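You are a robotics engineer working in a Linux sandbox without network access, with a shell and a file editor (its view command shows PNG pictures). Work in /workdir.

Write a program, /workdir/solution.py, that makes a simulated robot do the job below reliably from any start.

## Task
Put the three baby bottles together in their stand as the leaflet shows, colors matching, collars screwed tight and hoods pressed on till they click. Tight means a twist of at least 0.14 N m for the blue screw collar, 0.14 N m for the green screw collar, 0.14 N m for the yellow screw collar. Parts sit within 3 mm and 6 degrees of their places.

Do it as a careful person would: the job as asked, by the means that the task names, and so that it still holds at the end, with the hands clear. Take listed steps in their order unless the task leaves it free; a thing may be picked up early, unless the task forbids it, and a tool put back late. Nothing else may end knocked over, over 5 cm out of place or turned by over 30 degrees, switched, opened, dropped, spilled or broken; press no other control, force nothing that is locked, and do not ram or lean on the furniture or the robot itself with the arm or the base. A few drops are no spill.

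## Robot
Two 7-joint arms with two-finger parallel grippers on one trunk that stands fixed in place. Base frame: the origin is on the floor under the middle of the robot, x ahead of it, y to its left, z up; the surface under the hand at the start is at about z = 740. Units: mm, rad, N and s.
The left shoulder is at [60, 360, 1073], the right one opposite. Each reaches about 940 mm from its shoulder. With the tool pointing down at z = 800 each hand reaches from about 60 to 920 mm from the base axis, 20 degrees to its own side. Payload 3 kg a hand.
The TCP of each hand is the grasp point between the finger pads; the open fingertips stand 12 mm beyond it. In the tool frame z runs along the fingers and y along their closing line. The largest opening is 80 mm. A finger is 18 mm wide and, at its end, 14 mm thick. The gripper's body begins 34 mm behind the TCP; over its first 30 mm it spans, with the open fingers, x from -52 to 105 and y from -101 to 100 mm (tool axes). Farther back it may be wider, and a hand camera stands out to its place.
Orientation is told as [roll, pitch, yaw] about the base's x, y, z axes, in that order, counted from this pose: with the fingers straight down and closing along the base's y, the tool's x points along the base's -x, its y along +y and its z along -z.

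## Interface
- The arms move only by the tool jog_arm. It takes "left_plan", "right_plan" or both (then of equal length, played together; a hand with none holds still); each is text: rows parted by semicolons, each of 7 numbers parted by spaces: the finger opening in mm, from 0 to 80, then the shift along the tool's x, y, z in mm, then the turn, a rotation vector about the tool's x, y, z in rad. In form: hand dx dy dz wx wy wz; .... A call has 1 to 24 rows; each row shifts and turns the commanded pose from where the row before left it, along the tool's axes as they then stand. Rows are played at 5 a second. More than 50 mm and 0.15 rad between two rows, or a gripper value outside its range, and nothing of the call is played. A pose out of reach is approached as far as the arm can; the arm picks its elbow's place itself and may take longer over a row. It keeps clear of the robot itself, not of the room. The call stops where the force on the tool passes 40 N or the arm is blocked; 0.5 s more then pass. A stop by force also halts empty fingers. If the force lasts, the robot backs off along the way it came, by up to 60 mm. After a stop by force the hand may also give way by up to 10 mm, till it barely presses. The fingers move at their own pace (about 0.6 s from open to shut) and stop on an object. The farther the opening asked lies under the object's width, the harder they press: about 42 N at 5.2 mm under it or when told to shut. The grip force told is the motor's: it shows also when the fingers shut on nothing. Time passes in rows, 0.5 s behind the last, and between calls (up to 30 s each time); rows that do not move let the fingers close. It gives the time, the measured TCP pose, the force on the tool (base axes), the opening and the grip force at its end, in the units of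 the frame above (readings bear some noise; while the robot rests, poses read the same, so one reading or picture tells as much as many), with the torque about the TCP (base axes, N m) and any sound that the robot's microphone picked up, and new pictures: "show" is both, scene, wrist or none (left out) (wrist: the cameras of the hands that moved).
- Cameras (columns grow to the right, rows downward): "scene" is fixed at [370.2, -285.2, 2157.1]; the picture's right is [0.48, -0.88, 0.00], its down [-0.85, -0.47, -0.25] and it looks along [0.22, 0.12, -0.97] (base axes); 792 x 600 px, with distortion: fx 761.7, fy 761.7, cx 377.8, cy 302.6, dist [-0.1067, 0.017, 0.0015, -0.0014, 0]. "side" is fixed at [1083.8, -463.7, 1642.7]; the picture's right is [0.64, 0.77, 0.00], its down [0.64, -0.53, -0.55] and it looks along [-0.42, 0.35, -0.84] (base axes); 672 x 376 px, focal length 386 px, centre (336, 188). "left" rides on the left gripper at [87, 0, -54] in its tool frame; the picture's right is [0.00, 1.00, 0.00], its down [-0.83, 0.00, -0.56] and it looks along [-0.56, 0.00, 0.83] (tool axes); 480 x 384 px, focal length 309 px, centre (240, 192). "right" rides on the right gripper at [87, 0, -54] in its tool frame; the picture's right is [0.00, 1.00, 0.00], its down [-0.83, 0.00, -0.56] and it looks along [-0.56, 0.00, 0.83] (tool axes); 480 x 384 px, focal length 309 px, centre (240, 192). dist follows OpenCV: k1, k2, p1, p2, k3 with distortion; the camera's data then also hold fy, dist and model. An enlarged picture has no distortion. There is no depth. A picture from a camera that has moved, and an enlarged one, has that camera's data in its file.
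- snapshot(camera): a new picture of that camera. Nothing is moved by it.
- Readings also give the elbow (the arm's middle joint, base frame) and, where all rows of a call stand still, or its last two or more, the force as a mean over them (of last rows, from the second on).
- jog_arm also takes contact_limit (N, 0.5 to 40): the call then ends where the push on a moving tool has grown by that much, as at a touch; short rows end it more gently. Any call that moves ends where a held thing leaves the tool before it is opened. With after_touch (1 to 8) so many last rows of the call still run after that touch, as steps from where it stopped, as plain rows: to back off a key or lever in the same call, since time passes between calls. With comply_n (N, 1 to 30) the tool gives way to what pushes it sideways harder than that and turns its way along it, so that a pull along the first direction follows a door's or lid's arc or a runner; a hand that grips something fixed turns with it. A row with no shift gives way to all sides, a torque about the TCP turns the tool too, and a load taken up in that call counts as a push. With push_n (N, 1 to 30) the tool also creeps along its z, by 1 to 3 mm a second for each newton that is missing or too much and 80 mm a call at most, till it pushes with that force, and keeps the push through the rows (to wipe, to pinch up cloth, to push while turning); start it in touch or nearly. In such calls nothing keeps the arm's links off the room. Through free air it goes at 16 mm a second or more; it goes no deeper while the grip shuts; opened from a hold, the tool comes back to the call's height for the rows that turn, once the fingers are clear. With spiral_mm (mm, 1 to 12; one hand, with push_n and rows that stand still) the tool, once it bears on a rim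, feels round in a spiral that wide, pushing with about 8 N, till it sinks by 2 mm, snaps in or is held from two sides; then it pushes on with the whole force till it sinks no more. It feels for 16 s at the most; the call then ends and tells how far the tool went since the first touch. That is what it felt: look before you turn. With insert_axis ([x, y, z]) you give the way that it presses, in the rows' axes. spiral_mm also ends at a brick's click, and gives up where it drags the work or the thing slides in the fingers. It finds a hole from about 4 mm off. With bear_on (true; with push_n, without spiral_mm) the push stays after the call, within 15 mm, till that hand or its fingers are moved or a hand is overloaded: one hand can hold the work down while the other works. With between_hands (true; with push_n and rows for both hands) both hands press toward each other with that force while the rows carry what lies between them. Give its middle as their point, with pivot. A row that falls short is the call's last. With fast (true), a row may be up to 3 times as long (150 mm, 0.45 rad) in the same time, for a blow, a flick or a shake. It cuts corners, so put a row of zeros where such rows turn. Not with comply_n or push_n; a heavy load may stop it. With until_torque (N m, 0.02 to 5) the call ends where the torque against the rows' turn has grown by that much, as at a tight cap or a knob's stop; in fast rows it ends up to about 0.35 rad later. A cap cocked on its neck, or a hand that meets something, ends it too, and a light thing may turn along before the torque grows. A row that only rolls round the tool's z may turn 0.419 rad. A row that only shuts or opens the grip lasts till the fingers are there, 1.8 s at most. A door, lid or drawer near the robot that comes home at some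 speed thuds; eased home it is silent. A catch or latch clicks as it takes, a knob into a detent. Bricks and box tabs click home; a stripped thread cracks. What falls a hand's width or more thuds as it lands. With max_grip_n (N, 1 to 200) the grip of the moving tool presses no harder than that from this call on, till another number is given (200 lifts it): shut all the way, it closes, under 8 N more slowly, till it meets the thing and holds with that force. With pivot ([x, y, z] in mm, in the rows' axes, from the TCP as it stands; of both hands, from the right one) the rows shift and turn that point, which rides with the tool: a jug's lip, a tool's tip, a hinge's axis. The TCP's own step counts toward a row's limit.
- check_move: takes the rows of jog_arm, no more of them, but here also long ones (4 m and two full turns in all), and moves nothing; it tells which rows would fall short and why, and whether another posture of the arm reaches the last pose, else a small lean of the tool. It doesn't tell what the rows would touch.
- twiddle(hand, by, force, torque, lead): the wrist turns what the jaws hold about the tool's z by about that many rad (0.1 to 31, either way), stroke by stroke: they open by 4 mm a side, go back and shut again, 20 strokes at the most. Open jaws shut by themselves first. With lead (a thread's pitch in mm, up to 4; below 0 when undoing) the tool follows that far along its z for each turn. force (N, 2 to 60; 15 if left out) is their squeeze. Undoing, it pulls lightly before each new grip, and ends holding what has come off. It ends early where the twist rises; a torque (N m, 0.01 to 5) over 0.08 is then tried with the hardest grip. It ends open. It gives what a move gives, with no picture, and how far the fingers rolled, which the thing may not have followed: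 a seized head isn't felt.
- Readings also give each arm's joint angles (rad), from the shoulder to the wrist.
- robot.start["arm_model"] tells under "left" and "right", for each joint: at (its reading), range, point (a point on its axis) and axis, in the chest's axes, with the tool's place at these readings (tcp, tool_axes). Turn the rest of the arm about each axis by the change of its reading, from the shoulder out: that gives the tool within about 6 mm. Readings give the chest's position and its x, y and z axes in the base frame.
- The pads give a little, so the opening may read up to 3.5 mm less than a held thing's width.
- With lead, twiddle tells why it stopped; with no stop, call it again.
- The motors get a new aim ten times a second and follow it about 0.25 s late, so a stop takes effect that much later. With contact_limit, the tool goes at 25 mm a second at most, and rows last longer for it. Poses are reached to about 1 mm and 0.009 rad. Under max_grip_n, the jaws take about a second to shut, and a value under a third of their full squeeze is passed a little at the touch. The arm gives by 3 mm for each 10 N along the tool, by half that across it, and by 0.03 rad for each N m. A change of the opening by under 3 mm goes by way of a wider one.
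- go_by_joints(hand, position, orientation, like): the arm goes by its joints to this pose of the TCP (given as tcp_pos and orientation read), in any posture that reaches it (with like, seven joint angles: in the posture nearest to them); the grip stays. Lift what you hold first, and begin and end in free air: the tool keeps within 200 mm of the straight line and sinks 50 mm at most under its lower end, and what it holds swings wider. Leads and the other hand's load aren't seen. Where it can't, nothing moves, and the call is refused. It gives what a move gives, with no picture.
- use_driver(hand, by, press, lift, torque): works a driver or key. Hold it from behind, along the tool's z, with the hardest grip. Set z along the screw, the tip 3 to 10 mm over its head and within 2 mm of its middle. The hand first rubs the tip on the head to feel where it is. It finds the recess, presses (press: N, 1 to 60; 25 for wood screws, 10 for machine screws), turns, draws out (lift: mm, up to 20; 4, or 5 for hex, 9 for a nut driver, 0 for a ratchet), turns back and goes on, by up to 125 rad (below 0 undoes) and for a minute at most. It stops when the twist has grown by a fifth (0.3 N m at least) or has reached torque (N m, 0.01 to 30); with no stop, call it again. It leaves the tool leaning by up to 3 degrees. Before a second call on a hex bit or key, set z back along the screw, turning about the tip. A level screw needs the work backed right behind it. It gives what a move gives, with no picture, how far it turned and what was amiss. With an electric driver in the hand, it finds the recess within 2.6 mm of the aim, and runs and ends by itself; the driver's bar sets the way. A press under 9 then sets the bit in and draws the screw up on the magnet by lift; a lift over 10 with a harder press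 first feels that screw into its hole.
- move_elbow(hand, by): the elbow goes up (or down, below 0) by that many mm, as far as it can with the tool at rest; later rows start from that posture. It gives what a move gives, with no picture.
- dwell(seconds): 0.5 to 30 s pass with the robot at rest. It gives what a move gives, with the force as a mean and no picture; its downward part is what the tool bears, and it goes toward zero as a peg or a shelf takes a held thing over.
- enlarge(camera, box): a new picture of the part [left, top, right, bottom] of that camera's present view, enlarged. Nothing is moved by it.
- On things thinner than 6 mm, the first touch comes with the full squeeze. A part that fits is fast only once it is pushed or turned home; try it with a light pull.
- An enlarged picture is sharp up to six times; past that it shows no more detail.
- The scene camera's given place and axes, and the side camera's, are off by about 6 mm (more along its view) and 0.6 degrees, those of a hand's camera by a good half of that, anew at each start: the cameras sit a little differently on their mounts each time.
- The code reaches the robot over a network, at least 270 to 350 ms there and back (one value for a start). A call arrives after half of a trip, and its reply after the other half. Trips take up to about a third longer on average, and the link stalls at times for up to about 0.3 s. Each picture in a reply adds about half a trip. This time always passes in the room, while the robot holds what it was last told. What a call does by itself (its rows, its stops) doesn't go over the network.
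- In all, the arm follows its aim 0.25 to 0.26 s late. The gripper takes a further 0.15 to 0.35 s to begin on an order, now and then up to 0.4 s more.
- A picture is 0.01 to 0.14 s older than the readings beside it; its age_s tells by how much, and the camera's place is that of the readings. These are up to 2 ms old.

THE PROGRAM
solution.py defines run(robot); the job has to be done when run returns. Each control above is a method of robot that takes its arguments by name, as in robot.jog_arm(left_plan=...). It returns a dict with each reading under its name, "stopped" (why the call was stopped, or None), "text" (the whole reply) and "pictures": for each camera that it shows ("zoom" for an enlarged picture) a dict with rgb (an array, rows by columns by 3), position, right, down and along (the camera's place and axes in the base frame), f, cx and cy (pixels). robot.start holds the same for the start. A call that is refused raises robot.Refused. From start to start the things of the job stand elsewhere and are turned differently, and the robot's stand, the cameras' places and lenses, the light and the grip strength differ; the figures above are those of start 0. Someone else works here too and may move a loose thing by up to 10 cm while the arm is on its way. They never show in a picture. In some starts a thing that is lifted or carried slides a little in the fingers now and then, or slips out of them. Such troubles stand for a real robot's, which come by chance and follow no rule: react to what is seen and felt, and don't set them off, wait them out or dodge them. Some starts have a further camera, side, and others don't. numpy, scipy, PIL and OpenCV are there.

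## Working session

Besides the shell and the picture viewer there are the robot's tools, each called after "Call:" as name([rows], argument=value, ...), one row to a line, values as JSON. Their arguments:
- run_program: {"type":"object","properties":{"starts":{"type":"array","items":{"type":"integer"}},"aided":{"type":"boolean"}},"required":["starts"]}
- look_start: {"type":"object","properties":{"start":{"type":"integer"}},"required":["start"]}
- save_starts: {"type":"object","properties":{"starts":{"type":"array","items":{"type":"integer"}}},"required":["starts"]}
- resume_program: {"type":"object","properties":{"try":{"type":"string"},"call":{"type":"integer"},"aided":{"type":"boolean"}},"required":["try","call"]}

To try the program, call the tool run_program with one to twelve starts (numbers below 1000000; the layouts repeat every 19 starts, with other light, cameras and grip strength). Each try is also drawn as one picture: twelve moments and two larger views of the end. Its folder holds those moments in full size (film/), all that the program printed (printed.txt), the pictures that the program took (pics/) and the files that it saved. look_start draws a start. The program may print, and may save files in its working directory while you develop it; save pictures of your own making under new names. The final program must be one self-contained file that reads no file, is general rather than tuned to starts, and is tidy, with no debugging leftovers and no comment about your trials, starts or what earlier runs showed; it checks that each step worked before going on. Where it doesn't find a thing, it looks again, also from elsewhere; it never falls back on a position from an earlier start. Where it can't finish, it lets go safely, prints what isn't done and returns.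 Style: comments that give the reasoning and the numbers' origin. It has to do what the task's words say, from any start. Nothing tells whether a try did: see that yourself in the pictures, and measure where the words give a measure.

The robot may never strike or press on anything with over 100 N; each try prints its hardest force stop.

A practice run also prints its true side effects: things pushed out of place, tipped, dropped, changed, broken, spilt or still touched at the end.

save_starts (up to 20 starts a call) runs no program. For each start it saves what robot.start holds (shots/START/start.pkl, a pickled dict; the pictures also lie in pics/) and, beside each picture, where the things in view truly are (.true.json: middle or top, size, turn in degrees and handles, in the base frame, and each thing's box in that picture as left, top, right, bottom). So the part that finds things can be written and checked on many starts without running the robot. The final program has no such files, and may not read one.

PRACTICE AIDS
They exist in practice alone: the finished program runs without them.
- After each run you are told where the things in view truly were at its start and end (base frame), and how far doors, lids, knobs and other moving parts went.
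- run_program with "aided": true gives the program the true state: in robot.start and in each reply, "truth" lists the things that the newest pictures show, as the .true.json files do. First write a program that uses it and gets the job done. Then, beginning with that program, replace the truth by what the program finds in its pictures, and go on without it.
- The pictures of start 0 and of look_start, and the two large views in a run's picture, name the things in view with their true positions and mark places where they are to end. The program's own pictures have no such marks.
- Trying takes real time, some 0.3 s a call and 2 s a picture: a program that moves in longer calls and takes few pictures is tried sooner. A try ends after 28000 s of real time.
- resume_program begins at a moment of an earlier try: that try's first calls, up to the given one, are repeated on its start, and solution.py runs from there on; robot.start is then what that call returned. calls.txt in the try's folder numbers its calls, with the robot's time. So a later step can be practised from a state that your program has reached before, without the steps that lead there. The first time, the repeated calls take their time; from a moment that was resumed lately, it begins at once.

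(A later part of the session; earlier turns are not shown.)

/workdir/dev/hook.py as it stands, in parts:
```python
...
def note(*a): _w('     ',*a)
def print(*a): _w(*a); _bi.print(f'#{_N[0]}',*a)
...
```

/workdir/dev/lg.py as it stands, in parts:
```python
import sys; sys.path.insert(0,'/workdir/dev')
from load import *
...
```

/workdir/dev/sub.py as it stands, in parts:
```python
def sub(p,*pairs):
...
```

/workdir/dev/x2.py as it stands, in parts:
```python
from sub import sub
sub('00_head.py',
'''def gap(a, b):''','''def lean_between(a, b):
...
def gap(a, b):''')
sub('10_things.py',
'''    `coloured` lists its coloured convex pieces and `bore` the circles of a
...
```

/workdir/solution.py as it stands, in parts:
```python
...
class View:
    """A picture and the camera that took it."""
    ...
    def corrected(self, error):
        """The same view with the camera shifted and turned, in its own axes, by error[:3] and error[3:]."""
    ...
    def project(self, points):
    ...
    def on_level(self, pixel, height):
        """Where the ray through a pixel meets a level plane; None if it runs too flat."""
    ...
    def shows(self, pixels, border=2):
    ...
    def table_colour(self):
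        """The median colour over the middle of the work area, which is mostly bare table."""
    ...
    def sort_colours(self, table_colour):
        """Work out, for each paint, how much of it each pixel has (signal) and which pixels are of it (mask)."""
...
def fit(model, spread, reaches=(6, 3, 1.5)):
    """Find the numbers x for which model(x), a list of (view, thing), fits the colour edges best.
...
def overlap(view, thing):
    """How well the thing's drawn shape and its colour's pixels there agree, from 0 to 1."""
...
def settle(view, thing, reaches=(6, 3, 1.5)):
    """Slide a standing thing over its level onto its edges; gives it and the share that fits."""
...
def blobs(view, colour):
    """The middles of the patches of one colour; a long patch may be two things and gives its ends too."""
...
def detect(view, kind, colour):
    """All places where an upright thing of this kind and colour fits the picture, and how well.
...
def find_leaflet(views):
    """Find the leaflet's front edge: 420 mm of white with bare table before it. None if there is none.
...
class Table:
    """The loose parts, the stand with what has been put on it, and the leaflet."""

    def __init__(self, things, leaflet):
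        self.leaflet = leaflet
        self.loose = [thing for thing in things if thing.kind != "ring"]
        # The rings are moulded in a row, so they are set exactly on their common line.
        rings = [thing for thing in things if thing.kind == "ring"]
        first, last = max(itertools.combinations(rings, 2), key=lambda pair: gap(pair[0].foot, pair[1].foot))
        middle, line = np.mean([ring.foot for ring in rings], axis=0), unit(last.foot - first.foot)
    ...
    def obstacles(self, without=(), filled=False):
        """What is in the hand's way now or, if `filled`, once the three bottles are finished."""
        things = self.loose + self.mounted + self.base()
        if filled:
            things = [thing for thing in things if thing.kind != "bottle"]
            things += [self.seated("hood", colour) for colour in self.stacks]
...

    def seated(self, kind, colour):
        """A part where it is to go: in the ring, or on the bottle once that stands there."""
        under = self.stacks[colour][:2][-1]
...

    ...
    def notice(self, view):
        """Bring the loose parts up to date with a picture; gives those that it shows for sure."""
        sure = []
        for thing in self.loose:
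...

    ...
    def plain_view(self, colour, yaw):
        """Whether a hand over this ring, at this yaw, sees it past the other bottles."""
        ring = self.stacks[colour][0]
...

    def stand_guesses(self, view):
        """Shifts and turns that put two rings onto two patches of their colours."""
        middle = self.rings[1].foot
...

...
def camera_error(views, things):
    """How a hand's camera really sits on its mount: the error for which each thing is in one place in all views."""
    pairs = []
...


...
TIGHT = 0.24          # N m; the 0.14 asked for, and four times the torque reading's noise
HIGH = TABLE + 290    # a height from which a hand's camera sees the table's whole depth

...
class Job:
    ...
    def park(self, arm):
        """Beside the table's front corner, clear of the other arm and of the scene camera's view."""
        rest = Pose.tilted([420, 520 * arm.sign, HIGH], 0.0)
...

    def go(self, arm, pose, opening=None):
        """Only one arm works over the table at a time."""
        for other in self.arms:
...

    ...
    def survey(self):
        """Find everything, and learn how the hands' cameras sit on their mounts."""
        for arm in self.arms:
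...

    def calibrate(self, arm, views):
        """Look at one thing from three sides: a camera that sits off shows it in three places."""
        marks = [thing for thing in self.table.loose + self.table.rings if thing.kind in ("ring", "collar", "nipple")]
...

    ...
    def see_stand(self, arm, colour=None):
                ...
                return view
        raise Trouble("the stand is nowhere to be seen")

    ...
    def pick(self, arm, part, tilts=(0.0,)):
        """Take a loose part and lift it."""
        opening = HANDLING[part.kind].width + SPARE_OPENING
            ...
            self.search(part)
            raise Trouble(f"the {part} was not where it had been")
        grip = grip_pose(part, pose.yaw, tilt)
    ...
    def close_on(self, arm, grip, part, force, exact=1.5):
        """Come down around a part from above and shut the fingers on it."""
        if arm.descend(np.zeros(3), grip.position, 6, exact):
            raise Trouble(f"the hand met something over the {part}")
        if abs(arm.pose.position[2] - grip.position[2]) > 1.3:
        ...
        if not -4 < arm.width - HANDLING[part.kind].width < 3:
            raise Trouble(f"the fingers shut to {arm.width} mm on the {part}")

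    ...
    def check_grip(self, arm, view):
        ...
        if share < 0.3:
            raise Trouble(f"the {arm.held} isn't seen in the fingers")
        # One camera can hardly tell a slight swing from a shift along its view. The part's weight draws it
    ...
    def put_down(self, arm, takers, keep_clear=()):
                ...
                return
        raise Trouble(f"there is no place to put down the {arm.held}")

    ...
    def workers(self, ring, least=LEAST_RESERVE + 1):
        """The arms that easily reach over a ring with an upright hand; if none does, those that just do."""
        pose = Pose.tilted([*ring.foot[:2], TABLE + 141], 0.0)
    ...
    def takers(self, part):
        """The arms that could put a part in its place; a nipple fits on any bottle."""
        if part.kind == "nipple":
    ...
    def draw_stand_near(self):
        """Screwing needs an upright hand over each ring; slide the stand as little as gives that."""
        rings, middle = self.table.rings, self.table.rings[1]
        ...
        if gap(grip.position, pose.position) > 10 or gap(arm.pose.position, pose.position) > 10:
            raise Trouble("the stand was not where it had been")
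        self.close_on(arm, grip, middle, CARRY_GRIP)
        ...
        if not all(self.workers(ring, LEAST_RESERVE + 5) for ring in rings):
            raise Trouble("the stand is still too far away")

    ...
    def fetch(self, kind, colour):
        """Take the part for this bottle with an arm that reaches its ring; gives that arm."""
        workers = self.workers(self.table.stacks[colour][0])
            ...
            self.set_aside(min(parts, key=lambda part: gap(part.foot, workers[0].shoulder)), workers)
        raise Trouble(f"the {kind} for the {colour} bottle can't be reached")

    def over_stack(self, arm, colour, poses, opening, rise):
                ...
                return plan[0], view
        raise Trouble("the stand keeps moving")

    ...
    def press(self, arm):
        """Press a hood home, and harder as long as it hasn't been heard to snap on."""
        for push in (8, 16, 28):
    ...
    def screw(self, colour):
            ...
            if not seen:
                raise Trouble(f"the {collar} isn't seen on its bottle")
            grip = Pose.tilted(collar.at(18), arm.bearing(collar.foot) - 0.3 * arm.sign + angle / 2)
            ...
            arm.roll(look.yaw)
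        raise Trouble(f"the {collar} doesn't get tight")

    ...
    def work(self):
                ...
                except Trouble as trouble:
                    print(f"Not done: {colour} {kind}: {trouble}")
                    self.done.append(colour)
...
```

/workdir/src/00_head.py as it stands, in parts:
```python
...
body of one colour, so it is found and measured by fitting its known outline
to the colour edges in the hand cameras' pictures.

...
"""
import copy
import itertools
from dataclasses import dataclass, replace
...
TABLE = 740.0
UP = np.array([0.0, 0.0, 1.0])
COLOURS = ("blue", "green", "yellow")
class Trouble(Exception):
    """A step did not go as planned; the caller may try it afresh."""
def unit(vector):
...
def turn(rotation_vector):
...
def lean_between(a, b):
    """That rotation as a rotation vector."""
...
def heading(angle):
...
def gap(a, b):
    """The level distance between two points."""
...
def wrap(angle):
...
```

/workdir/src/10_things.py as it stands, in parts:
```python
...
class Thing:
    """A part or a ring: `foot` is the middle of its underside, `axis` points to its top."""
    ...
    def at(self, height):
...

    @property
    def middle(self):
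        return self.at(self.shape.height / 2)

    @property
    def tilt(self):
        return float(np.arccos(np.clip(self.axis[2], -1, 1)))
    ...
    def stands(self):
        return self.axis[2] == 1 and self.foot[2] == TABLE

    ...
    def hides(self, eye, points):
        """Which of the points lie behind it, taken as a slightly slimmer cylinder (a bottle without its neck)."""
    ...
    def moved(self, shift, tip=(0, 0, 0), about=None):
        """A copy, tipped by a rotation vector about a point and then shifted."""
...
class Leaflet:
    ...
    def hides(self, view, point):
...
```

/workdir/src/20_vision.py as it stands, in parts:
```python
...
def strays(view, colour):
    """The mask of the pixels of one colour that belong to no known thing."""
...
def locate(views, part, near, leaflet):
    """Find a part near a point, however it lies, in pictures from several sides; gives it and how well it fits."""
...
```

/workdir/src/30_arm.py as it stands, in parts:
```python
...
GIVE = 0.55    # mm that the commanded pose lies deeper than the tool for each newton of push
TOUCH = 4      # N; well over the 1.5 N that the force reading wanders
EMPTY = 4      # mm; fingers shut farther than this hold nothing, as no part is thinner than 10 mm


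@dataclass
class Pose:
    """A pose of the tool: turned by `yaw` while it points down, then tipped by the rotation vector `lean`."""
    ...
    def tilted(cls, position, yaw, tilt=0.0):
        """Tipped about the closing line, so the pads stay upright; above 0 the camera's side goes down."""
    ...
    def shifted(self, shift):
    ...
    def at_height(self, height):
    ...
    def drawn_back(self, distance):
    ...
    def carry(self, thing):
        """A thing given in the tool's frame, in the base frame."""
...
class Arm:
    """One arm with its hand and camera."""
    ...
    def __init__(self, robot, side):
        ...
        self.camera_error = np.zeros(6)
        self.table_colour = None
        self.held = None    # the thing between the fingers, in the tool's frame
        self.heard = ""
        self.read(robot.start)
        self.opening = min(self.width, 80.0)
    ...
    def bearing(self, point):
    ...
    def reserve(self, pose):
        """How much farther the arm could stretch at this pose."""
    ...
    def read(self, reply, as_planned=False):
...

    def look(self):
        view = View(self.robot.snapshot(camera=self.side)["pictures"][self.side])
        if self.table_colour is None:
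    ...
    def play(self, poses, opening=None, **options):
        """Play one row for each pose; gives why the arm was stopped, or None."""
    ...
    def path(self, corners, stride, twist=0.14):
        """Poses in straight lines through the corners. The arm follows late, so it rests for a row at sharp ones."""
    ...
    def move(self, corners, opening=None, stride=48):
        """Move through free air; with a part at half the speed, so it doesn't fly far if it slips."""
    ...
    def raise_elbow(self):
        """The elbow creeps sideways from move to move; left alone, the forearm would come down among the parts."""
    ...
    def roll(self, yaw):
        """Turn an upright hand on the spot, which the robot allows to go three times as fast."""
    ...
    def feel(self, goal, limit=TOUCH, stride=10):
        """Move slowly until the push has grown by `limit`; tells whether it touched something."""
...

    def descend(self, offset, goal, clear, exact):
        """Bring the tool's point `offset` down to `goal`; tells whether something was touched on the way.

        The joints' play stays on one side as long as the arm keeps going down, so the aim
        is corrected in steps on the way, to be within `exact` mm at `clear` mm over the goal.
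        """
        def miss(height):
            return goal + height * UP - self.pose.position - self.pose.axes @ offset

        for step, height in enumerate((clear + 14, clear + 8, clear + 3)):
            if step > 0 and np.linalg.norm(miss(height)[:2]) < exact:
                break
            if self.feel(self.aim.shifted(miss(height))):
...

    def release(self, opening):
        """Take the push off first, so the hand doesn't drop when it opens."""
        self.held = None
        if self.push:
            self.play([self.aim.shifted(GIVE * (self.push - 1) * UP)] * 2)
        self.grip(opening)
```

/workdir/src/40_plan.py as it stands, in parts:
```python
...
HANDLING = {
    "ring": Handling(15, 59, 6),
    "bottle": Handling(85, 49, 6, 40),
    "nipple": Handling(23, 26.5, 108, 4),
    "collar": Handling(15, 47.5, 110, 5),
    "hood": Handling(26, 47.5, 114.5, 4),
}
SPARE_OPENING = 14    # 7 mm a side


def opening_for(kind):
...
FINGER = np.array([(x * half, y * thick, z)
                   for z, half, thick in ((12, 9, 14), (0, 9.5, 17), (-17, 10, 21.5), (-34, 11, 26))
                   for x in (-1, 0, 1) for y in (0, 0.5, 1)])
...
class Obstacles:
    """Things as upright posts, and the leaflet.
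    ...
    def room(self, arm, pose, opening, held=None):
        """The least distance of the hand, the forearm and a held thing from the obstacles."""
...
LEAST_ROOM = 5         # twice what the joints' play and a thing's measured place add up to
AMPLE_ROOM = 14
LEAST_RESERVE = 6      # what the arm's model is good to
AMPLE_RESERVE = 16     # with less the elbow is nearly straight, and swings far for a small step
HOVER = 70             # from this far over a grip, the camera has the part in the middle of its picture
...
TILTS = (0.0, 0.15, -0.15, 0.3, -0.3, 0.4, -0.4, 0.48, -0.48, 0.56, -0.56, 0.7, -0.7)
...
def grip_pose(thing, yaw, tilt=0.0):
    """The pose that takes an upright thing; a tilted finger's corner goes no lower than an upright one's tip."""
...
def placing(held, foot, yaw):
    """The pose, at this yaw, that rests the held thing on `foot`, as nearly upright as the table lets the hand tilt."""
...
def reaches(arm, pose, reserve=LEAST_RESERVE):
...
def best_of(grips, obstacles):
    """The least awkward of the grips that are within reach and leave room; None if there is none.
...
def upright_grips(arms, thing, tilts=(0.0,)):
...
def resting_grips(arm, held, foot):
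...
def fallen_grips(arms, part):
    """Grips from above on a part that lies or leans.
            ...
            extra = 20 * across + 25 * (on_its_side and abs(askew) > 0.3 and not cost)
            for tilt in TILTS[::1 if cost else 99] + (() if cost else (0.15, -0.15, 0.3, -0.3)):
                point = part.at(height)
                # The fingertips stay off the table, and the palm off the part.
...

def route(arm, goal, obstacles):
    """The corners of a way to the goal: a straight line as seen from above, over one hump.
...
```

View /workdir/start0/pics/000_side.png

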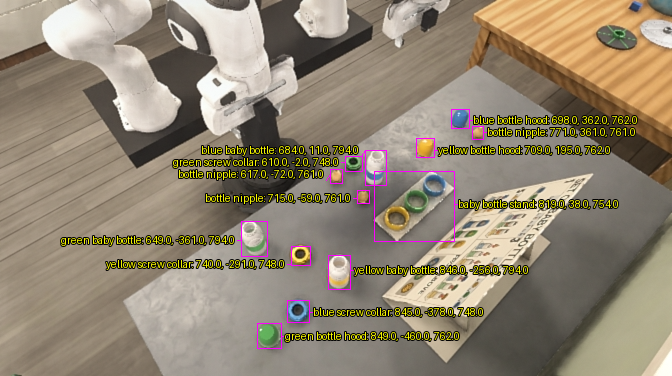

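```bash
cd /workdir; grep -c brush dev/truth.txt; cat > src/50_table.py <<'EOF'

# --------------------------------------------------------------------------
# What is where
# --------------------------------------------------------------------------

RING_PITCH = 76.0
ORDER = ("bottle", "nipple", "collar", "hood")
WANTED = [(kind, colour) for kind in ("ring", "bottle", "collar", "hood") for colour in COLOURS]
WANTED += [("nipple", "amber")] * 3


class Table:
    """The loose parts, the stand with what has been put on it, and the leaflet."""

    def __init__(self, things, leaflet):
        self.leaflet = leaflet
        self.loose = [thing for thing in things if thing.kind != "ring"]
        # The rings are moulded in a row, so they are set exactly on their common line.
        rings = [thing for thing in things if thing.kind == "ring"]
        first, last = max(itertools.combinations(rings, 2), key=lambda pair: gap(pair[0].foot, pair[1].foot))
        middle, line = np.mean([ring.foot for ring in rings], axis=0), unit(last.foot - first.foot)
        rings.sort(key=lambda ring: ring.foot @ line)
        self.stacks = {ring.colour: [replace(ring, foot=middle + (k - 1) * RING_PITCH * line)]
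                       for k, ring in enumerate(rings)}
        # Whatever lies between the things that stand on the table is table too.
        self.top = cv2.convexHull(np.float32([thing.foot[:2] for thing in self.loose + self.base()]))

    @property
    def rings(self):
        return [stack[0] for stack in self.stacks.values()]

    @property
    def mounted(self):
        return [thing for stack in self.stacks.values() for thing in stack]

    @property
    def known(self):
        return [thing for thing in self.loose if not thing.lost] + self.mounted

    @property
    def standing(self):
        return [thing for thing in self.loose if thing.stands]

    def base(self, rings=None):
        first, middle, last = (ring.foot for ring in rings or self.rings)
        line = unit(last - first)
        return [Thing("base", "white", middle * [1, 1, 0] + TABLE * UP + u * line + v * np.cross(UP, line))
                for u in np.linspace(-98, 98, 6) for v in (-21, 21)]

    def obstacles(self, without=(), filled=False):
        """What is in the hand's way now or, if `filled`, once the three bottles are finished."""
        things = self.known + self.base()
        if filled:
            things = [thing for thing in things if thing.kind != "bottle"]
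            things += [self.seated("hood", colour) for colour in self.stacks]
        return Obstacles([thing for thing in things if thing not in without], self.leaflet)

    def seated(self, kind, colour):
        """A part where it is to go: in the ring, or on the bottle once that stands there."""
        under = self.stacks[colour][:2][-1]
        return Thing(kind, "amber" if kind == "nipple" else colour,
                     np.array([*under.foot[:2], TABLE + HANDLING[kind].seat]))

    def free_spots(self, part, keep_clear):
        """Places on the table with room for a part, the nearest and least crowded first."""
        others = [thing for thing in self.loose if thing is not part and not thing.lost]
        spots = []
        for x, y in itertools.product(range(480, 860, 14), range(-560, 561, 14)):
            foot = np.array([x, y, TABLE])
            nearest = min([gap(foot, thing.middle) - thing.footprint for thing in others], default=100)
            inside = cv2.pointPolygonTest(self.top, (x, y), True)
            aloof = min(gap(foot, thing.middle) for thing in [*self.rings, *keep_clear])
            # A part's radius and an open finger beside it make 45 mm.
            if nearest > 36 and aloof > 80 and inside > -5:
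                crowding = max(56 - nearest, 0) + 0.5 * max(125 - aloof, 0) + max(15 - inside, 0)
                spots.append((gap(foot, part.foot) + 10 * crowding, foot))
        return [foot for _, foot in sorted(spots, key=lambda spot: spot[0])]

    # ---- the loose parts in pictures

    def notice(self, view):
        """Bring the loose parts up to date with a picture; gives those that it shows for sure."""
        sure = []
        for thing in self.loose:
            if not thing.lost and view.shows(view.project(thing.at(thing.shape.coloured_middle))):
                seen, share = settle(view, thing)
                if share * overlap(view, seen) > 0.35:
                    thing.foot = seen.foot
                    sure.append(thing)
        for kind, colour in dict.fromkeys((thing.kind, thing.colour) for thing in self.standing if thing not in sure):
            for seen, score in detect(view, kind, colour):
                unsure = [thing for thing in self.standing
                          if (thing.kind, thing.colour) == (kind, colour) and thing not in sure]
                thing = min(unsure, key=lambda thing: gap(thing.foot, seen.foot), default=None)
                if thing and score > 0.55 and self.could_stand(thing, seen, view):
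                    thing.foot = seen.foot
                    sure.append(thing)
        return sure

    def could_stand(self, thing, seen, view):
        """A place is not believed if it is taken, or if the leaflet's pictures are in the line of sight."""
        if self.leaflet and self.leaflet.hides(view, seen.at(seen.shape.coloured_middle)):
            return False
        return gap(seen.foot, thing.foot) < 130 and all(gap(seen.foot, other.middle) > 28
                                                        for other in self.known if other is not thing)

    def stray_spots(self, view, part):
        """Where a picture shows a part's colour and nothing known accounts for it, nearest to its last place first."""
        spots = [view.on_level(pixel, TABLE + 20) for pixel in blobs(view, strays(view, part.colour))]
        spots = [spot for spot in spots if spot is not None and not (self.leaflet and self.leaflet.hides(view, spot))]
        return sorted(spots, key=lambda spot: gap(spot, part.foot))

    def found(self, part, seen):
        """Take note of how a lost part lies; it may even have dropped into its place."""
        part.foot, part.axis, part.lost = seen.foot, seen.axis, False
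        if seen.tilt < 0.15 and abs(seen.foot[2] - TABLE) < 3.5:
            part.foot[2], part.axis = TABLE, UP
        for colour, stack in self.stacks.items():
            seat = self.seated(part.kind, colour)
            if (seat.colour == part.colour and len(stack) == ORDER.index(part.kind) + 1 and part.tilt < 0.1
                    and gap(part.foot, seat.foot) < 5 and abs(part.foot[2] - seat.foot[2]) < 4):
                self.loose.remove(part)
                stack.append(seat)

    # ---- the stand in pictures

    def move_stand(self, shift, angle):
        middle = self.rings[1].foot
        for thing in self.mounted:
            thing.foot = thing.moved([*shift[:2], 0], angle * UP, middle).foot

    def follow_stand(self, view, colour=None):
        """Fit the stand, by its rings and the bottles' bands, to a picture; tells whether it is there.

        It takes two colours to tell how the stand is turned, but the one `colour` will do if it hasn't moved.
        A band counts half, since alone it would fit a bottle anywhere.
        """
        marks = [thing for stack in self.stacks.values() for thing in stack[:2]]
        middle = self.rings[1].foot

        def attempt(shift, angle):
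            x, shares = fit(lambda x: [(view, mark.moved([*shift + x[:2], 0], (angle + x[2]) * UP, middle))
                                       for mark in marks], [15, 15, 0.15], (8, 4, 2))
            shift, angle = shift + x[:2], angle + x[2]
            scores = dict.fromkeys(COLOURS, 0.0)
            for mark, share in zip(marks, shares):
                scores[mark.colour] += share if mark.kind == "ring" else share / 2
            unmoved = colour and np.hypot(*shift) + RING_PITCH * abs(angle) < 8
            note("stand", {c: round(s, 2) for c, s in scores.items()}, shift.round(1), round(angle, 3))
            return max(sorted(scores.values())[1], scores[colour] if unmoved else 0), shift, angle

        best = attempt(np.zeros(2), 0.0)
        if best[0] < 0.5:
            best = max([best] + [attempt(*guess) for guess in self.stand_guesses(view)], key=lambda result: result[0])
        if best[0] >= 0.5:
            self.move_stand(*best[1:])
        return best[0] >= 0.5

    def stand_guesses(self, view):
        """Shifts and turns that put two rings onto two patches of their colours."""
        middle = self.rings[1].foot
        spots = {ring: [view.on_level(pixel, ring.top - 8) for pixel in blobs(view, view.mask[ring.colour])]
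                 for ring in self.rings}
        for one, other in itertools.combinations(self.rings, 2):
            for a, b in itertools.product(spots[one], spots[other]):
                if a is None or b is None or abs(gap(a, b) - gap(one.foot, other.foot)) > 20:
                    continue
                was, now = other.foot - one.foot, b - a
                angle = wrap(np.arctan2(now[1], now[0]) - np.arctan2(was[1], was[0]))
                shift = (a + b) / 2 - middle - turn(angle * UP) @ ((one.foot + other.foot) / 2 - middle)
                # With a bottle in the ring, only the near side of either shows.
                for depth in (0, 20):
                    yield shift[:2] + depth * unit(((a + b) / 2 - view.position)[:2]), angle

    def plain_view(self, colour, yaw):
        """Whether a hand over this ring, at this yaw, sees it past the other bottles."""
        camera = self.stacks[colour][0].foot - RING_PITCH * heading(yaw)
        return all(gap(camera, stack[0].foot) > 36 for stack in self.stacks.values() if len(stack) > 1)

    def inspect(self, view, colour, level=-1):
        """Measure a bottle, which has 2 mm of play in its ring, and one part of its stack; gives that, or None."""
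        stack = self.stacks[colour]
        bottle, part = stack[1], stack[level]

        def model(x):
            pairs = [(view, bottle.moved([*x[:2], 0]))]
            if part is not bottle:
                pairs.append((view, part.moved([*x[:2] + x[2:4], x[4]], [*x[5:], 0])))
            return pairs

        x, shares = fit(model, [5, 5, 0.7, 0.7, 5, 0.1, 0.1], (5, 3, 1.5))
        seen = model(x)[-1][1]
        note("inspect", part, x.round(2), shares.round(2), round(gap(bottle.foot[:2] + x[:2], stack[0].foot), 1))
        if min(shares) < 0.3 or gap(bottle.foot[:2] + x[:2], stack[0].foot) > 5:
            return None
        for thing in stack[1:]:
            thing.foot = thing.foot + [*x[:2], 0]
        return seen


def take_stock(views, leaflet):
    """The wanted things that the pictures show, each where the pictures agree best, and those they don't."""
    sightings = [(thing, score) for view in views for kind, colour in dict.fromkeys(WANTED)
                 for thing, score in detect(view, kind, colour)
                 if not (leaflet and leaflet.hides(view, thing.at(thing.shape.coloured_middle)))]

    def support(thing):
        return sum(score - 0.4 for other, score in sightings
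                   if (other.kind, other.colour) == (thing.kind, thing.colour) and gap(other.foot, thing.foot) < 20)

    things, missing = [], list(WANTED)
    for thing, score in sorted(sightings, key=lambda sighting: -support(sighting[0]) - sighting[1]):
        if ((thing.kind, thing.colour) in missing and support(thing) > 0.12
                and all(gap(thing.foot, other.foot) > 30 for other in things)):
            missing.remove((thing.kind, thing.colour))
            things.append(thing)
    return things, missing


def camera_error(views, things):
    """How a hand's camera really sits on its mount: the error for which each thing is in one place in all views."""
    pairs = []
    for view in views:
        for index, thing in enumerate(things):
            if gap(view.position, thing.foot) < 330 and view.shows(view.project(thing.foot), 20):
                seen, share = settle(view, thing, (8, 4, 2))
                # The hood's pale flanks make it the least exact mark.
                if share * overlap(view, seen) > 0.55 and thing.kind != "hood":
                    pairs.append((view, index))
    indices = [index for _, index in pairs]
    marks = sorted({index for index in indices if indices.count(index) > 1})
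    if not marks:
        raise Trouble("nothing was seen from two sides")
    pairs = [(view, index, 6 + 2 * marks.index(index)) for view, index in pairs if index in marks]
    # The task gives the mount's error as about 3.5 mm and 0.35 degrees.
    x, _ = fit(lambda x: [(view.corrected(x[:6]), things[index].moved([*x[k:k + 2], 0])) for view, index, k in pairs],
               [3.5] * 3 + [0.006] * 3 + [10] * 2 * len(marks), (8, 4, 2, 1.5))
    return x[:6]
EOF
cat > src/60_job.py <<'EOF'

# --------------------------------------------------------------------------
# The job
# --------------------------------------------------------------------------

CARRY_GRIP = 25         # N; the parts weigh a few tenths of a newton
SCREWED_DOWN = 104.0    # height of a collar's foot over the table: two turns of 3 mm under where it first rests
TIGHT = 0.24            # N m; the 0.14 asked for, and four times the torque reading's noise
CLEAR = 190             # over the table, a hand passes the finished bottles with 20 mm to spare
HIGH = 290              # from this height a hand's camera sees the table's whole depth
PATIENCE = 8            # failures of one chore, after which it is left undone


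class Job:
    def __init__(self, robot):
        self.robot = robot
        self.arms = [Arm(robot, "left"), Arm(robot, "right")]
        self.table = None
        self.unchecked = set()    # the colours whose stacks are due for a look
        self.caught = set()       # the parts that can't be lifted off their bottles any more
        self.fast = set()         # of those, the ones that are tight or have clicked

    # ---- getting about

    def obstacles(self):
        return self.table.obstacles() if self.table else Obstacles([], None)

    def other(self, arm):
        return self.arms[arm is self.arms[0]]

    def nearest(self, point, arms=None):
        return min(arms or self.arms, key=lambda arm: gap(arm.shoulder, point))

    def park(self, arm):
        """Beside the table's front corner, clear of the other arm and of the scene camera's view."""
        rest = Pose.tilted([420, 520 * arm.sign, TABLE + HIGH], 0.0)
        if np.linalg.norm(arm.pose.position - rest.position) > 10:
            arm.move(route(arm, rest, self.obstacles()))
            arm.raise_elbow()

    def go(self, arm, pose, opening=None):
        """Only one arm works over the table at a time."""
        self.park(self.other(arm))
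        arm.move(route(arm, pose, self.obstacles()), opening)
        arm.raise_elbow()

    def look(self, arm):
        view = arm.look()
        if self.table:
            view.known = self.table.known + ([arm.pose.carry(arm.held)] if arm.held else [])
        return view

    def look_at(self, arm, spot, height, swing=0.0):
        """A picture with a spot of the table in its middle, as far as reach and the leaflet allow."""
        yaw = arm.bearing(spot) + swing
        # The camera is 87 mm behind the TCP and 54 mm over it, and looks 34 degrees ahead.
        pose = Pose.tilted(spot - (0.675 * (height + 34) - 87) * heading(yaw), yaw).at_height(TABLE + height)
        obstacles = self.obstacles()
        while pose.position[0] > 400 and (arm.reserve(pose) < AMPLE_RESERVE
                                          or obstacles.room(arm, pose, 80) < AMPLE_ROOM):
            pose = pose.shifted(-10 * heading(arm.bearing(pose.position)))
        self.go(arm, pose, None if arm.held else 80)
        return self.look(arm)

    def look_around(self):
        """Pictures of the whole table, each with its arm: four from straight ahead, then more from other sides."""
        for places in (((540, 420, 0), (540, 130, 0)),
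                       ((600, 620, 0.3), (720, 400, -1.2), (700, 100, 1.2), (480, 270, 0), (700, 60, -1.2))):
            for arm, (x, y, yaw) in itertools.product(self.arms, places):
                self.go(arm, Pose.tilted([x, y * arm.sign, TABLE + HIGH], yaw * arm.sign), 80)
                yield arm, self.look(arm)

    # ---- finding things

    def survey(self):
        """Find everything, and learn how the hands' cameras sit on their mounts."""
        for arm in self.arms:
            self.park(arm)
        overview = [View(self.robot.snapshot(camera=camera)["pictures"][camera])
                    for camera in ("scene", "side") if camera in self.robot.start["pictures"]]
        for view in overview:
            view.sort_colours(view.table_colour())
        views = {arm: [] for arm in self.arms}
        for count, (arm, view) in enumerate(self.look_around(), 1):
            views[arm].append(view)
            if count >= 4:
                near = [view for own in views.values() for view in own]
                leaflet = find_leaflet(near + overview)
                things, missing = take_stock(near, leaflet)
                note("survey", count, missing, leaflet)
                if leaflet and not missing:
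                    break
        if any(kind == "ring" for kind, _ in missing):
            raise Trouble("the stand isn't seen")
        self.table = Table(things, leaflet)
        self.table.loose += [Thing(kind, colour, self.table.rings[1].foot, lost=True) for kind, colour in missing]
        for arm in self.arms:
            arm.sightings = views[arm]

    def calibrate(self, arm):
        """Look at one thing from three sides: a camera that sits off shows it in three places."""
        marks = [thing for thing in self.table.known if thing.kind in ("ring", "collar", "nipple")]
        mark = min(marks, key=lambda thing: gap(thing.foot, [640, 200 * arm.sign]) + 60 * (thing.kind == "nipple"))
        # 150 mm is just over the loose bottles.
        views = arm.sightings + [self.look_at(arm, mark.foot, 150, swing) for swing in (-1.3, 0, 1.3)]
        arm.camera_error = camera_error(views, self.table.known)
        note("camera", arm.camera_error.round(3).tolist())
        for view in views:
            self.table.notice(view.corrected(arm.camera_error))

    def search(self, part):
        """Find a part that has been moved or has fallen: around its last place first, then all over the table."""
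        part.lost, examined = True, []
        arm = self.nearest(part.foot)
        for _, view in itertools.chain([(arm, self.look_at(arm, part.foot, HIGH))], self.look_around()):
            self.table.follow_stand(view)
            self.table.notice(view)
            for spot in self.table.stray_spots(view, part):
                if all(gap(spot, other) > 40 for other in examined):
                    examined.append(spot)
                    views = [self.look_at(self.nearest(spot), spot, CLEAR, swing) for swing in (-1.2, 0, 1.2)]
                    seen, score = locate(views, part, spot, self.table.leaflet)
                    note("locate", part, spot.round(), seen.middle.round(1), seen.axis.round(2), round(score, 2))
                    if score > 0.25:
                        self.table.found(part, seen)
                        return
        raise Trouble(f"the {part} is nowhere to be seen")

    def find_stand(self, arm):
        for swing in (0, 0.8, -0.8):
            view = self.look_at(arm, self.table.rings[1].foot, HIGH, swing)
            self.table.notice(view)
            if self.table.follow_stand(view):
                return
        raise Trouble("the stand is nowhere to be seen")

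    def over_stack(self, colour, grips, rise):
        """Hover `rise` mm over the best of grips() at a ring, once the stand is seen to be there.

        Gives that grip and the picture taken from it.
        """
        stack, confirmed = self.table.stacks[colour], False
        for _ in range(4):
            grip = best_of([grip for grip in grips() if self.table.plain_view(colour, grip.pose.yaw)],
                           self.table.obstacles(stack))
            if not grip:
                raise Trouble(f"the hand can't get at the {colour} ring")
            self.go(grip.arm, grip.pose.shifted(rise * UP), None if grip.arm.held else grip.opening)
            view, before = self.look(grip.arm), stack[0].foot
            if self.table.follow_stand(view, colour) or confirmed:
                if gap(before, stack[0].foot) < 15:
                    return grip, view
            else:
                # Either it is gone, or the hand and what it holds hide too much of it.
                self.find_stand(grip.arm)
                confirmed = gap(before, stack[0].foot) < 5
        raise Trouble("the stand keeps moving")

    # ---- taking and putting down

    def pick(self, grip, part):
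        """Take a loose part and lift it."""
        arm, before = grip.arm, replace(part)
        self.go(arm, grip.pose.shifted(HOVER * UP), grip.opening)
        if part not in self.table.notice(self.look(arm)):
            self.search(part)
            if part in self.table.loose and gap(part.foot, before.foot) < 20:
                self.go(arm, grip.pose.shifted(HOVER * UP), grip.opening)
        if part not in self.table.loose or gap(part.foot, before.foot) >= 20 or part.axis @ before.axis < 0.98:
            raise Trouble(f"the {part} was not where it had been")
        pose = grip.pose.shifted(part.foot - before.foot)
        if self.table.obstacles([part]).room(arm, pose, grip.opening) < LEAST_ROOM - 2:
            raise Trouble(f"there is less room around the {part} than it seemed")
        self.close_on(arm, pose, part, CARRY_GRIP)
        if part.stands:
            # The fingers have centred it; while it is still on the table, one picture tells where it is in them.
            seen, share = settle(self.look(arm), part)
            arm.held = arm.pose.take(seen if share > 0.3 else part)
            note("held", arm.held.foot.round(1), (seen.foot - part.foot).round(1), round(share, 2))
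        else:
            arm.held = centred(arm.pose.take(part), grip.square)
        self.table.loose.remove(part)
        arm.move([arm.aim.shifted(15 * UP)])

    def close_on(self, arm, pose, part, force, exact=1.5):
        """Come down around a part from above and shut the fingers on it."""
        if arm.approach(np.zeros(3), pose.position, 6, exact):
            raise Trouble(f"the hand met something over the {part}")
        if abs(arm.pose.position[2] - pose.position[2]) > 1.3:
            arm.feel(arm.aim.shifted((pose.position[2] - arm.pose.position[2]) * UP))
        arm.grip(0, force)
        # The pads give by up to 3.5 mm.
        if arm.width < EMPTY or part.axis[2] == 1 and not -4 < arm.width - HANDLING[part.kind].width < 3:
            raise Trouble(f"the fingers shut to {arm.width} mm on the {part}")

    def check_grip(self, arm, view):
        """Measure how the held part lies in the fingers now, as it may have slid; tells whether it was seen."""
        def measured(model, spread):
            x, shares = fit(lambda x: [(view, arm.pose.carry(model(x)))], spread, (10, 5, 2.5, 1.5))
            note("grip", x.round(2).tolist(), shares.round(2))
            return model(x), shares[0]

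        # The pads keep it in their middle and square to them; it can slide and swing between them.
        swung, swung_share = measured(lambda x: arm.held.moved(x[:3], [*x[3:], 0], np.zeros(3)),
                                      [4, 0.5, 6, 0.015, 0.15])
        # One camera can hardly tell a slight swing from a shift along its view. The part's weight draws it
        # straight down, so that is taken to have happened unless the picture clearly shows more.
        sunk, sunk_share = measured(lambda x: arm.held.moved(x[0] * UP @ arm.pose.axes), [8])
        if max(swung_share, sunk_share) < 0.3:
            return False
        arm.held = sunk if sunk_share > swung_share - 0.12 else swung
        return True

    def lower(self, arm, foot, yaw, entry, beyond):
        """Lower the held part onto `foot`, or `beyond` mm past it, until it rests; gives how far over it that is.

        Its way may be barred from `entry` mm over that place on, so it is centred just above.
        """
        pose = placing(arm.held, foot, yaw)
        offset = (foot - pose.position) @ pose.axes
        if np.linalg.norm(pose.lean - arm.aim.lean) > 0.015:
            arm.move([pose.at_height(arm.aim.position[2])])
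        if not arm.approach(offset, foot + 3 * UP, entry - 3, 0.6):
            arm.feel(arm.aim.shifted(-(3 + beyond) * UP), TOUCH - 1, 1.5)
        return (arm.pose.position + arm.pose.axes @ offset - foot)[2]

    def let_go(self, arm, rise=HOVER):
        arm.release()
        arm.move([arm.aim.shifted(rise * UP)], stride=18)

    def resting_place(self, arm, held, part, takers, keep_clear):
        """A free spot, and the grip there, where an arm can stand a part for one of `takers`, now or later."""
        now, later = self.table.obstacles([part]), self.table.obstacles([part], filled=part.kind != "bottle")
        for foot in self.table.free_spots(part, keep_clear):
            there = Thing(part.kind, part.colour, foot)
            able = [taker for taker in takers if reaches(taker, grip_pose(there, 0.0), AMPLE_RESERVE + 4)]
            if able and gap(foot, arm.shoulder) < 900:
                put = best_of(resting_grips(arm, held, foot), now)
                get = put and put.cost < 9 and best_of(upright_grips(able, there), later)
                if get and get.cost < 7:
                    return foot, put
        return None

    def put_down(self, arm, takers=(), keep_clear=()):
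        """Stand the held part on a free spot of the table, as upright as the hand can; gives it."""
        part = arm.pose.carry(arm.held)
        place = (self.resting_place(arm, arm.held, part, takers or self.takers(part), keep_clear)
                 or self.resting_place(arm, arm.held, part, self.arms, ()))
        if not place:
            raise Trouble(f"there is no place for the {part}")
        foot, grip = place
        self.go(arm, grip.pose.shifted(HOVER * UP))
        view = self.look(arm)
        self.table.notice(view)
        seen = self.check_grip(arm, view)
        pose = placing(arm.held, foot, grip.pose.yaw)
        if self.table.obstacles().room(arm, pose, grip.opening, arm.held) < LEAST_ROOM - 2:
            raise Trouble(f"the place for the {part} isn't free")
        short = self.lower(arm, foot, grip.pose.yaw, 6, 25)
        part = arm.pose.carry(arm.held)
        note("put", round(short, 1), round(part.tilt, 2))
        if seen and abs(short) < 4 and part.tilt < 0.15:
            part = Thing(part.kind, part.colour, np.array([*part.foot[:2], TABLE]))
        else:
            part.lost = True
        self.table.loose.append(part)
        self.let_go(arm)
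        if part not in self.table.notice(self.look(arm)):
            self.search(part)
        return part

    def set_aside(self, part, takers, keep_clear=()):
        """Stand a part where one of `takers` can take it with an upright hand."""
        grips = [best_of(upright_grips([arm], part, TILTS), self.table.obstacles([part])) for arm in self.arms]
        for grip in sorted(filter(None, grips), key=lambda grip: grip.cost):
            if self.resting_place(grip.arm, grip.pose.take(part), part, takers, keep_clear):
                self.pick(grip, part)
                self.put_down(grip.arm, takers, keep_clear)
                return
        self.make_room(part)

    def make_room(self, part):
        """No hand can get at a part: take its nearest neighbour away for the next try."""
        for other in sorted(self.table.standing, key=lambda other: gap(other.foot, part.middle)):
            if other is not part and gap(other.foot, part.middle) < 130:
                grip = best_of(upright_grips(self.arms, other, TILTS), self.table.obstacles([other]))
                if grip:
                    self.pick(grip, other)
                    self.put_down(grip.arm, keep_clear=[part])
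                    break
        raise Trouble(f"no hand could get at the {part}")

    # ---- fallen parts

    def stand_up(self, part):
        """Take a fallen part from above and stand it on its foot."""
        grip = best_of(fallen_grips(self.arms, part), self.table.obstacles([part]))
        if not grip:
            self.make_room(part)
        note("fallen grip", grip.arm.side, grip.pose, grip.cost, grip.square)
        self.pick(grip, part)
        arm = grip.arm
        if grip.square and second_grip(arm.held):
            arm = self.hand_over(arm)
        if not self.put_down(arm).stands:
            raise Trouble(f"the {part} doesn't stand yet")

    def hand_over(self, giver):
        """Let the other hand take a part from its top, which no hand can reach while it lies; gives that arm."""
        taker, opening, obstacles = self.other(giver), opening_for(giver.held.kind), self.obstacles()
        height, yaw = second_grip(giver.held)

        def taking(part):
            return Pose(part.at(height), yaw * giver.sign, lean_between(UP, part.axis))

        def leaning(pose):
            return [replace(pose, lean=share * pose.lean) for share in (0, 0.5, 1)]

        # The hands meet between the arms, as low as there is room, and each leans by half of the part's turn.
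        for level in range(90, 400, 10):
            offer = Pose.tilted([620, 0, TABLE + level], -giver.sign * np.pi / 2, np.arccos(-giver.held.axis[2]) / 2)
            take = taking(offer.carry(giver.held))
            poses = [(giver, pose, giver.held) for pose in leaning(offer) + leaning(offer.drawn_back(150))]
            poses += [(taker, pose, take.take(offer.carry(giver.held))) for pose in leaning(take)]
            poses += [(taker, pose, None) for pose in leaning(take.drawn_back(150))]
            if min(obstacles.room(arm, pose, opening, held) for arm, pose, held in poses) >= AMPLE_ROOM:
                break
        self.go(giver, leaning(offer)[0])
        giver.move([offer])
        self.check_grip(giver, self.look(giver))
        part = giver.pose.carry(giver.held)
        take = taking(part)
        try:
            taker.move(route(taker, leaning(take.drawn_back(150))[0], obstacles), opening)
            taker.move([take.drawn_back(150), take.drawn_back(60)])
            if taker.approach(np.zeros(3), take.position, 25, 1.0, part.axis):
                raise Trouble(f"the {taker.side} hand met something as it took over the {part}")
            taker.grip(0, CARRY_GRIP)
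            if taker.width < EMPTY:
                raise Trouble(f"the {taker.side} hand missed the {part}")
            taker.held, giver.held = centred(taker.pose.take(part), True), None
        finally:
            idle, busy = (giver, taker) if taker.held else (taker, giver)
            idle.release()
            idle.move([idle.aim.drawn_back(150)])
            for arm in (idle, busy):
                arm.move([leaning(arm.aim)[0]])
        return taker

    # ---- getting within reach

    def workers(self, ring, least=LEAST_RESERVE + 1):
        """The arms that easily reach over a ring with an upright hand; if none does, those that just do."""
        pose = Pose.tilted([*ring.foot[:2], TABLE + HANDLING["hood"].seat + HANDLING["hood"].height], 0.0)
        return ([arm for arm in self.arms if reaches(arm, pose, AMPLE_RESERVE)]
                or [arm for arm in self.arms if reaches(arm, pose, least)])

    def takers(self, part):
        """The arms that could put a part in its place; a nipple fits on any bottle."""
        rings = [ring for ring in self.table.rings if part.colour in (ring.colour, "amber")]
        return [arm for arm in self.arms if any(arm in self.workers(ring) for ring in rings)] or self.arms

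    def stand_in_reach(self):
        # Before it is filled, it has to leave 4 mm for its creeping under the screwing.
        least = LEAST_RESERVE + (5 if len(self.table.mounted) == 3 else 1)
        return all(self.workers(ring, least) for ring in self.table.rings)

    def draw_stand_near(self):
        """Screwing needs an upright hand over each ring; slide the stand as little as gives that."""
        rings, middle = self.table.rings, self.table.rings[1].foot
        # A bottle spins in its ring, so only an empty stand can be turned.
        angles = np.arange(-0.4, 0.41, 0.08) if len(self.table.mounted) == 3 else [0.0]
        options = []
        for dx, dy, angle in itertools.product(range(-201, 1, 3), range(-45, 46, 9), angles):
            there = [ring.moved([dx, dy, 0], angle * UP, middle) for ring in rings]
            # An upright hand reaches 803 mm from its shoulder where it hovers over a bottle.
            if all(gap(ring.foot, self.nearest(ring.foot).shoulder) < 803 - AMPLE_RESERVE for ring in there):
                # If at all possible, it stays within the 5 cm that count as its place.
                cost = max(gap(a.foot, b.foot) for a, b in zip(rings, there)) + 5 * max(np.hypot(dx, dy) - 44, 0)
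                options.append((cost, there, np.array([dx, dy, 0.0]), angle))
        if not options:
            raise Trouble("the stand is too far away")
        _, there, shift, angle = min(options, key=lambda option: option[0])
        halfway = [ring.moved(shift / 2, angle / 2 * UP, middle) for ring in rings]
        swept = self.table.base(there) + self.table.base(halfway)
        for part in self.table.standing:
            if min(gap(part.foot, disc.foot) - disc.shape.radius for disc in swept) < part.shape.radius + 4:
                self.set_aside(part, self.arms, there)
        # It is taken by whatever is uppermost, best in its middle.
        stacks = [list(self.table.stacks.values())[k] for k in (1, 0, 2)]
        stack = next((stack for stack in stacks
                      if best_of(upright_grips(self.arms, stack[-1], TILTS), self.table.obstacles(stack))), stacks[0])
        grip, view = self.over_stack(stack[0].colour, lambda: upright_grips(self.arms, stack[-1], TILTS), HOVER)
        self.table.notice(view)
        if gap(middle, rings[1].foot) > 10:
            raise Trouble("the stand was not where it had been")
        arm, handle = grip.arm, stack[-1]
        self.close_on(arm, grip_pose(handle, grip.pose.yaw, grip.tilt), handle, CARRY_GRIP)
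        start, way = arm.pose, handle.moved(shift, angle * UP, middle).foot - handle.foot
        arm.feel(Pose.tilted(arm.aim.position + way, grip.pose.yaw + angle, grip.tilt), 2 * TOUCH, 4)
        share = gap(arm.pose.position, start.position) / max(np.linalg.norm(way), 1)
        self.table.move_stand(share * shift, share * angle)
        self.let_go(arm)
        self.find_stand(arm)
        if not self.stand_in_reach():
            raise Trouble("the stand is still too far away")

    def hemmed_in(self, part):
        """Whether a hand can get at a part now, but hardly once bottles stand in the rings."""
        grips = upright_grips(self.arms, part, TILTS)
        later = best_of(grips, self.table.obstacles([part], filled=True))
        now = best_of(grips, self.table.obstacles([part]))
        return bool(now) and (not later or later.cost > max(9, now.cost + 2))

    # ---- the leaflet's steps

    def parts_for(self, kind, colour):
        return [part for part in self.table.standing if part.kind == kind and part.colour in (colour, "amber")]

    def fetch(self, kind, colour):
        """Take the part for this bottle with an arm that reaches its ring; gives that arm."""
        workers = self.workers(self.table.stacks[colour][0])
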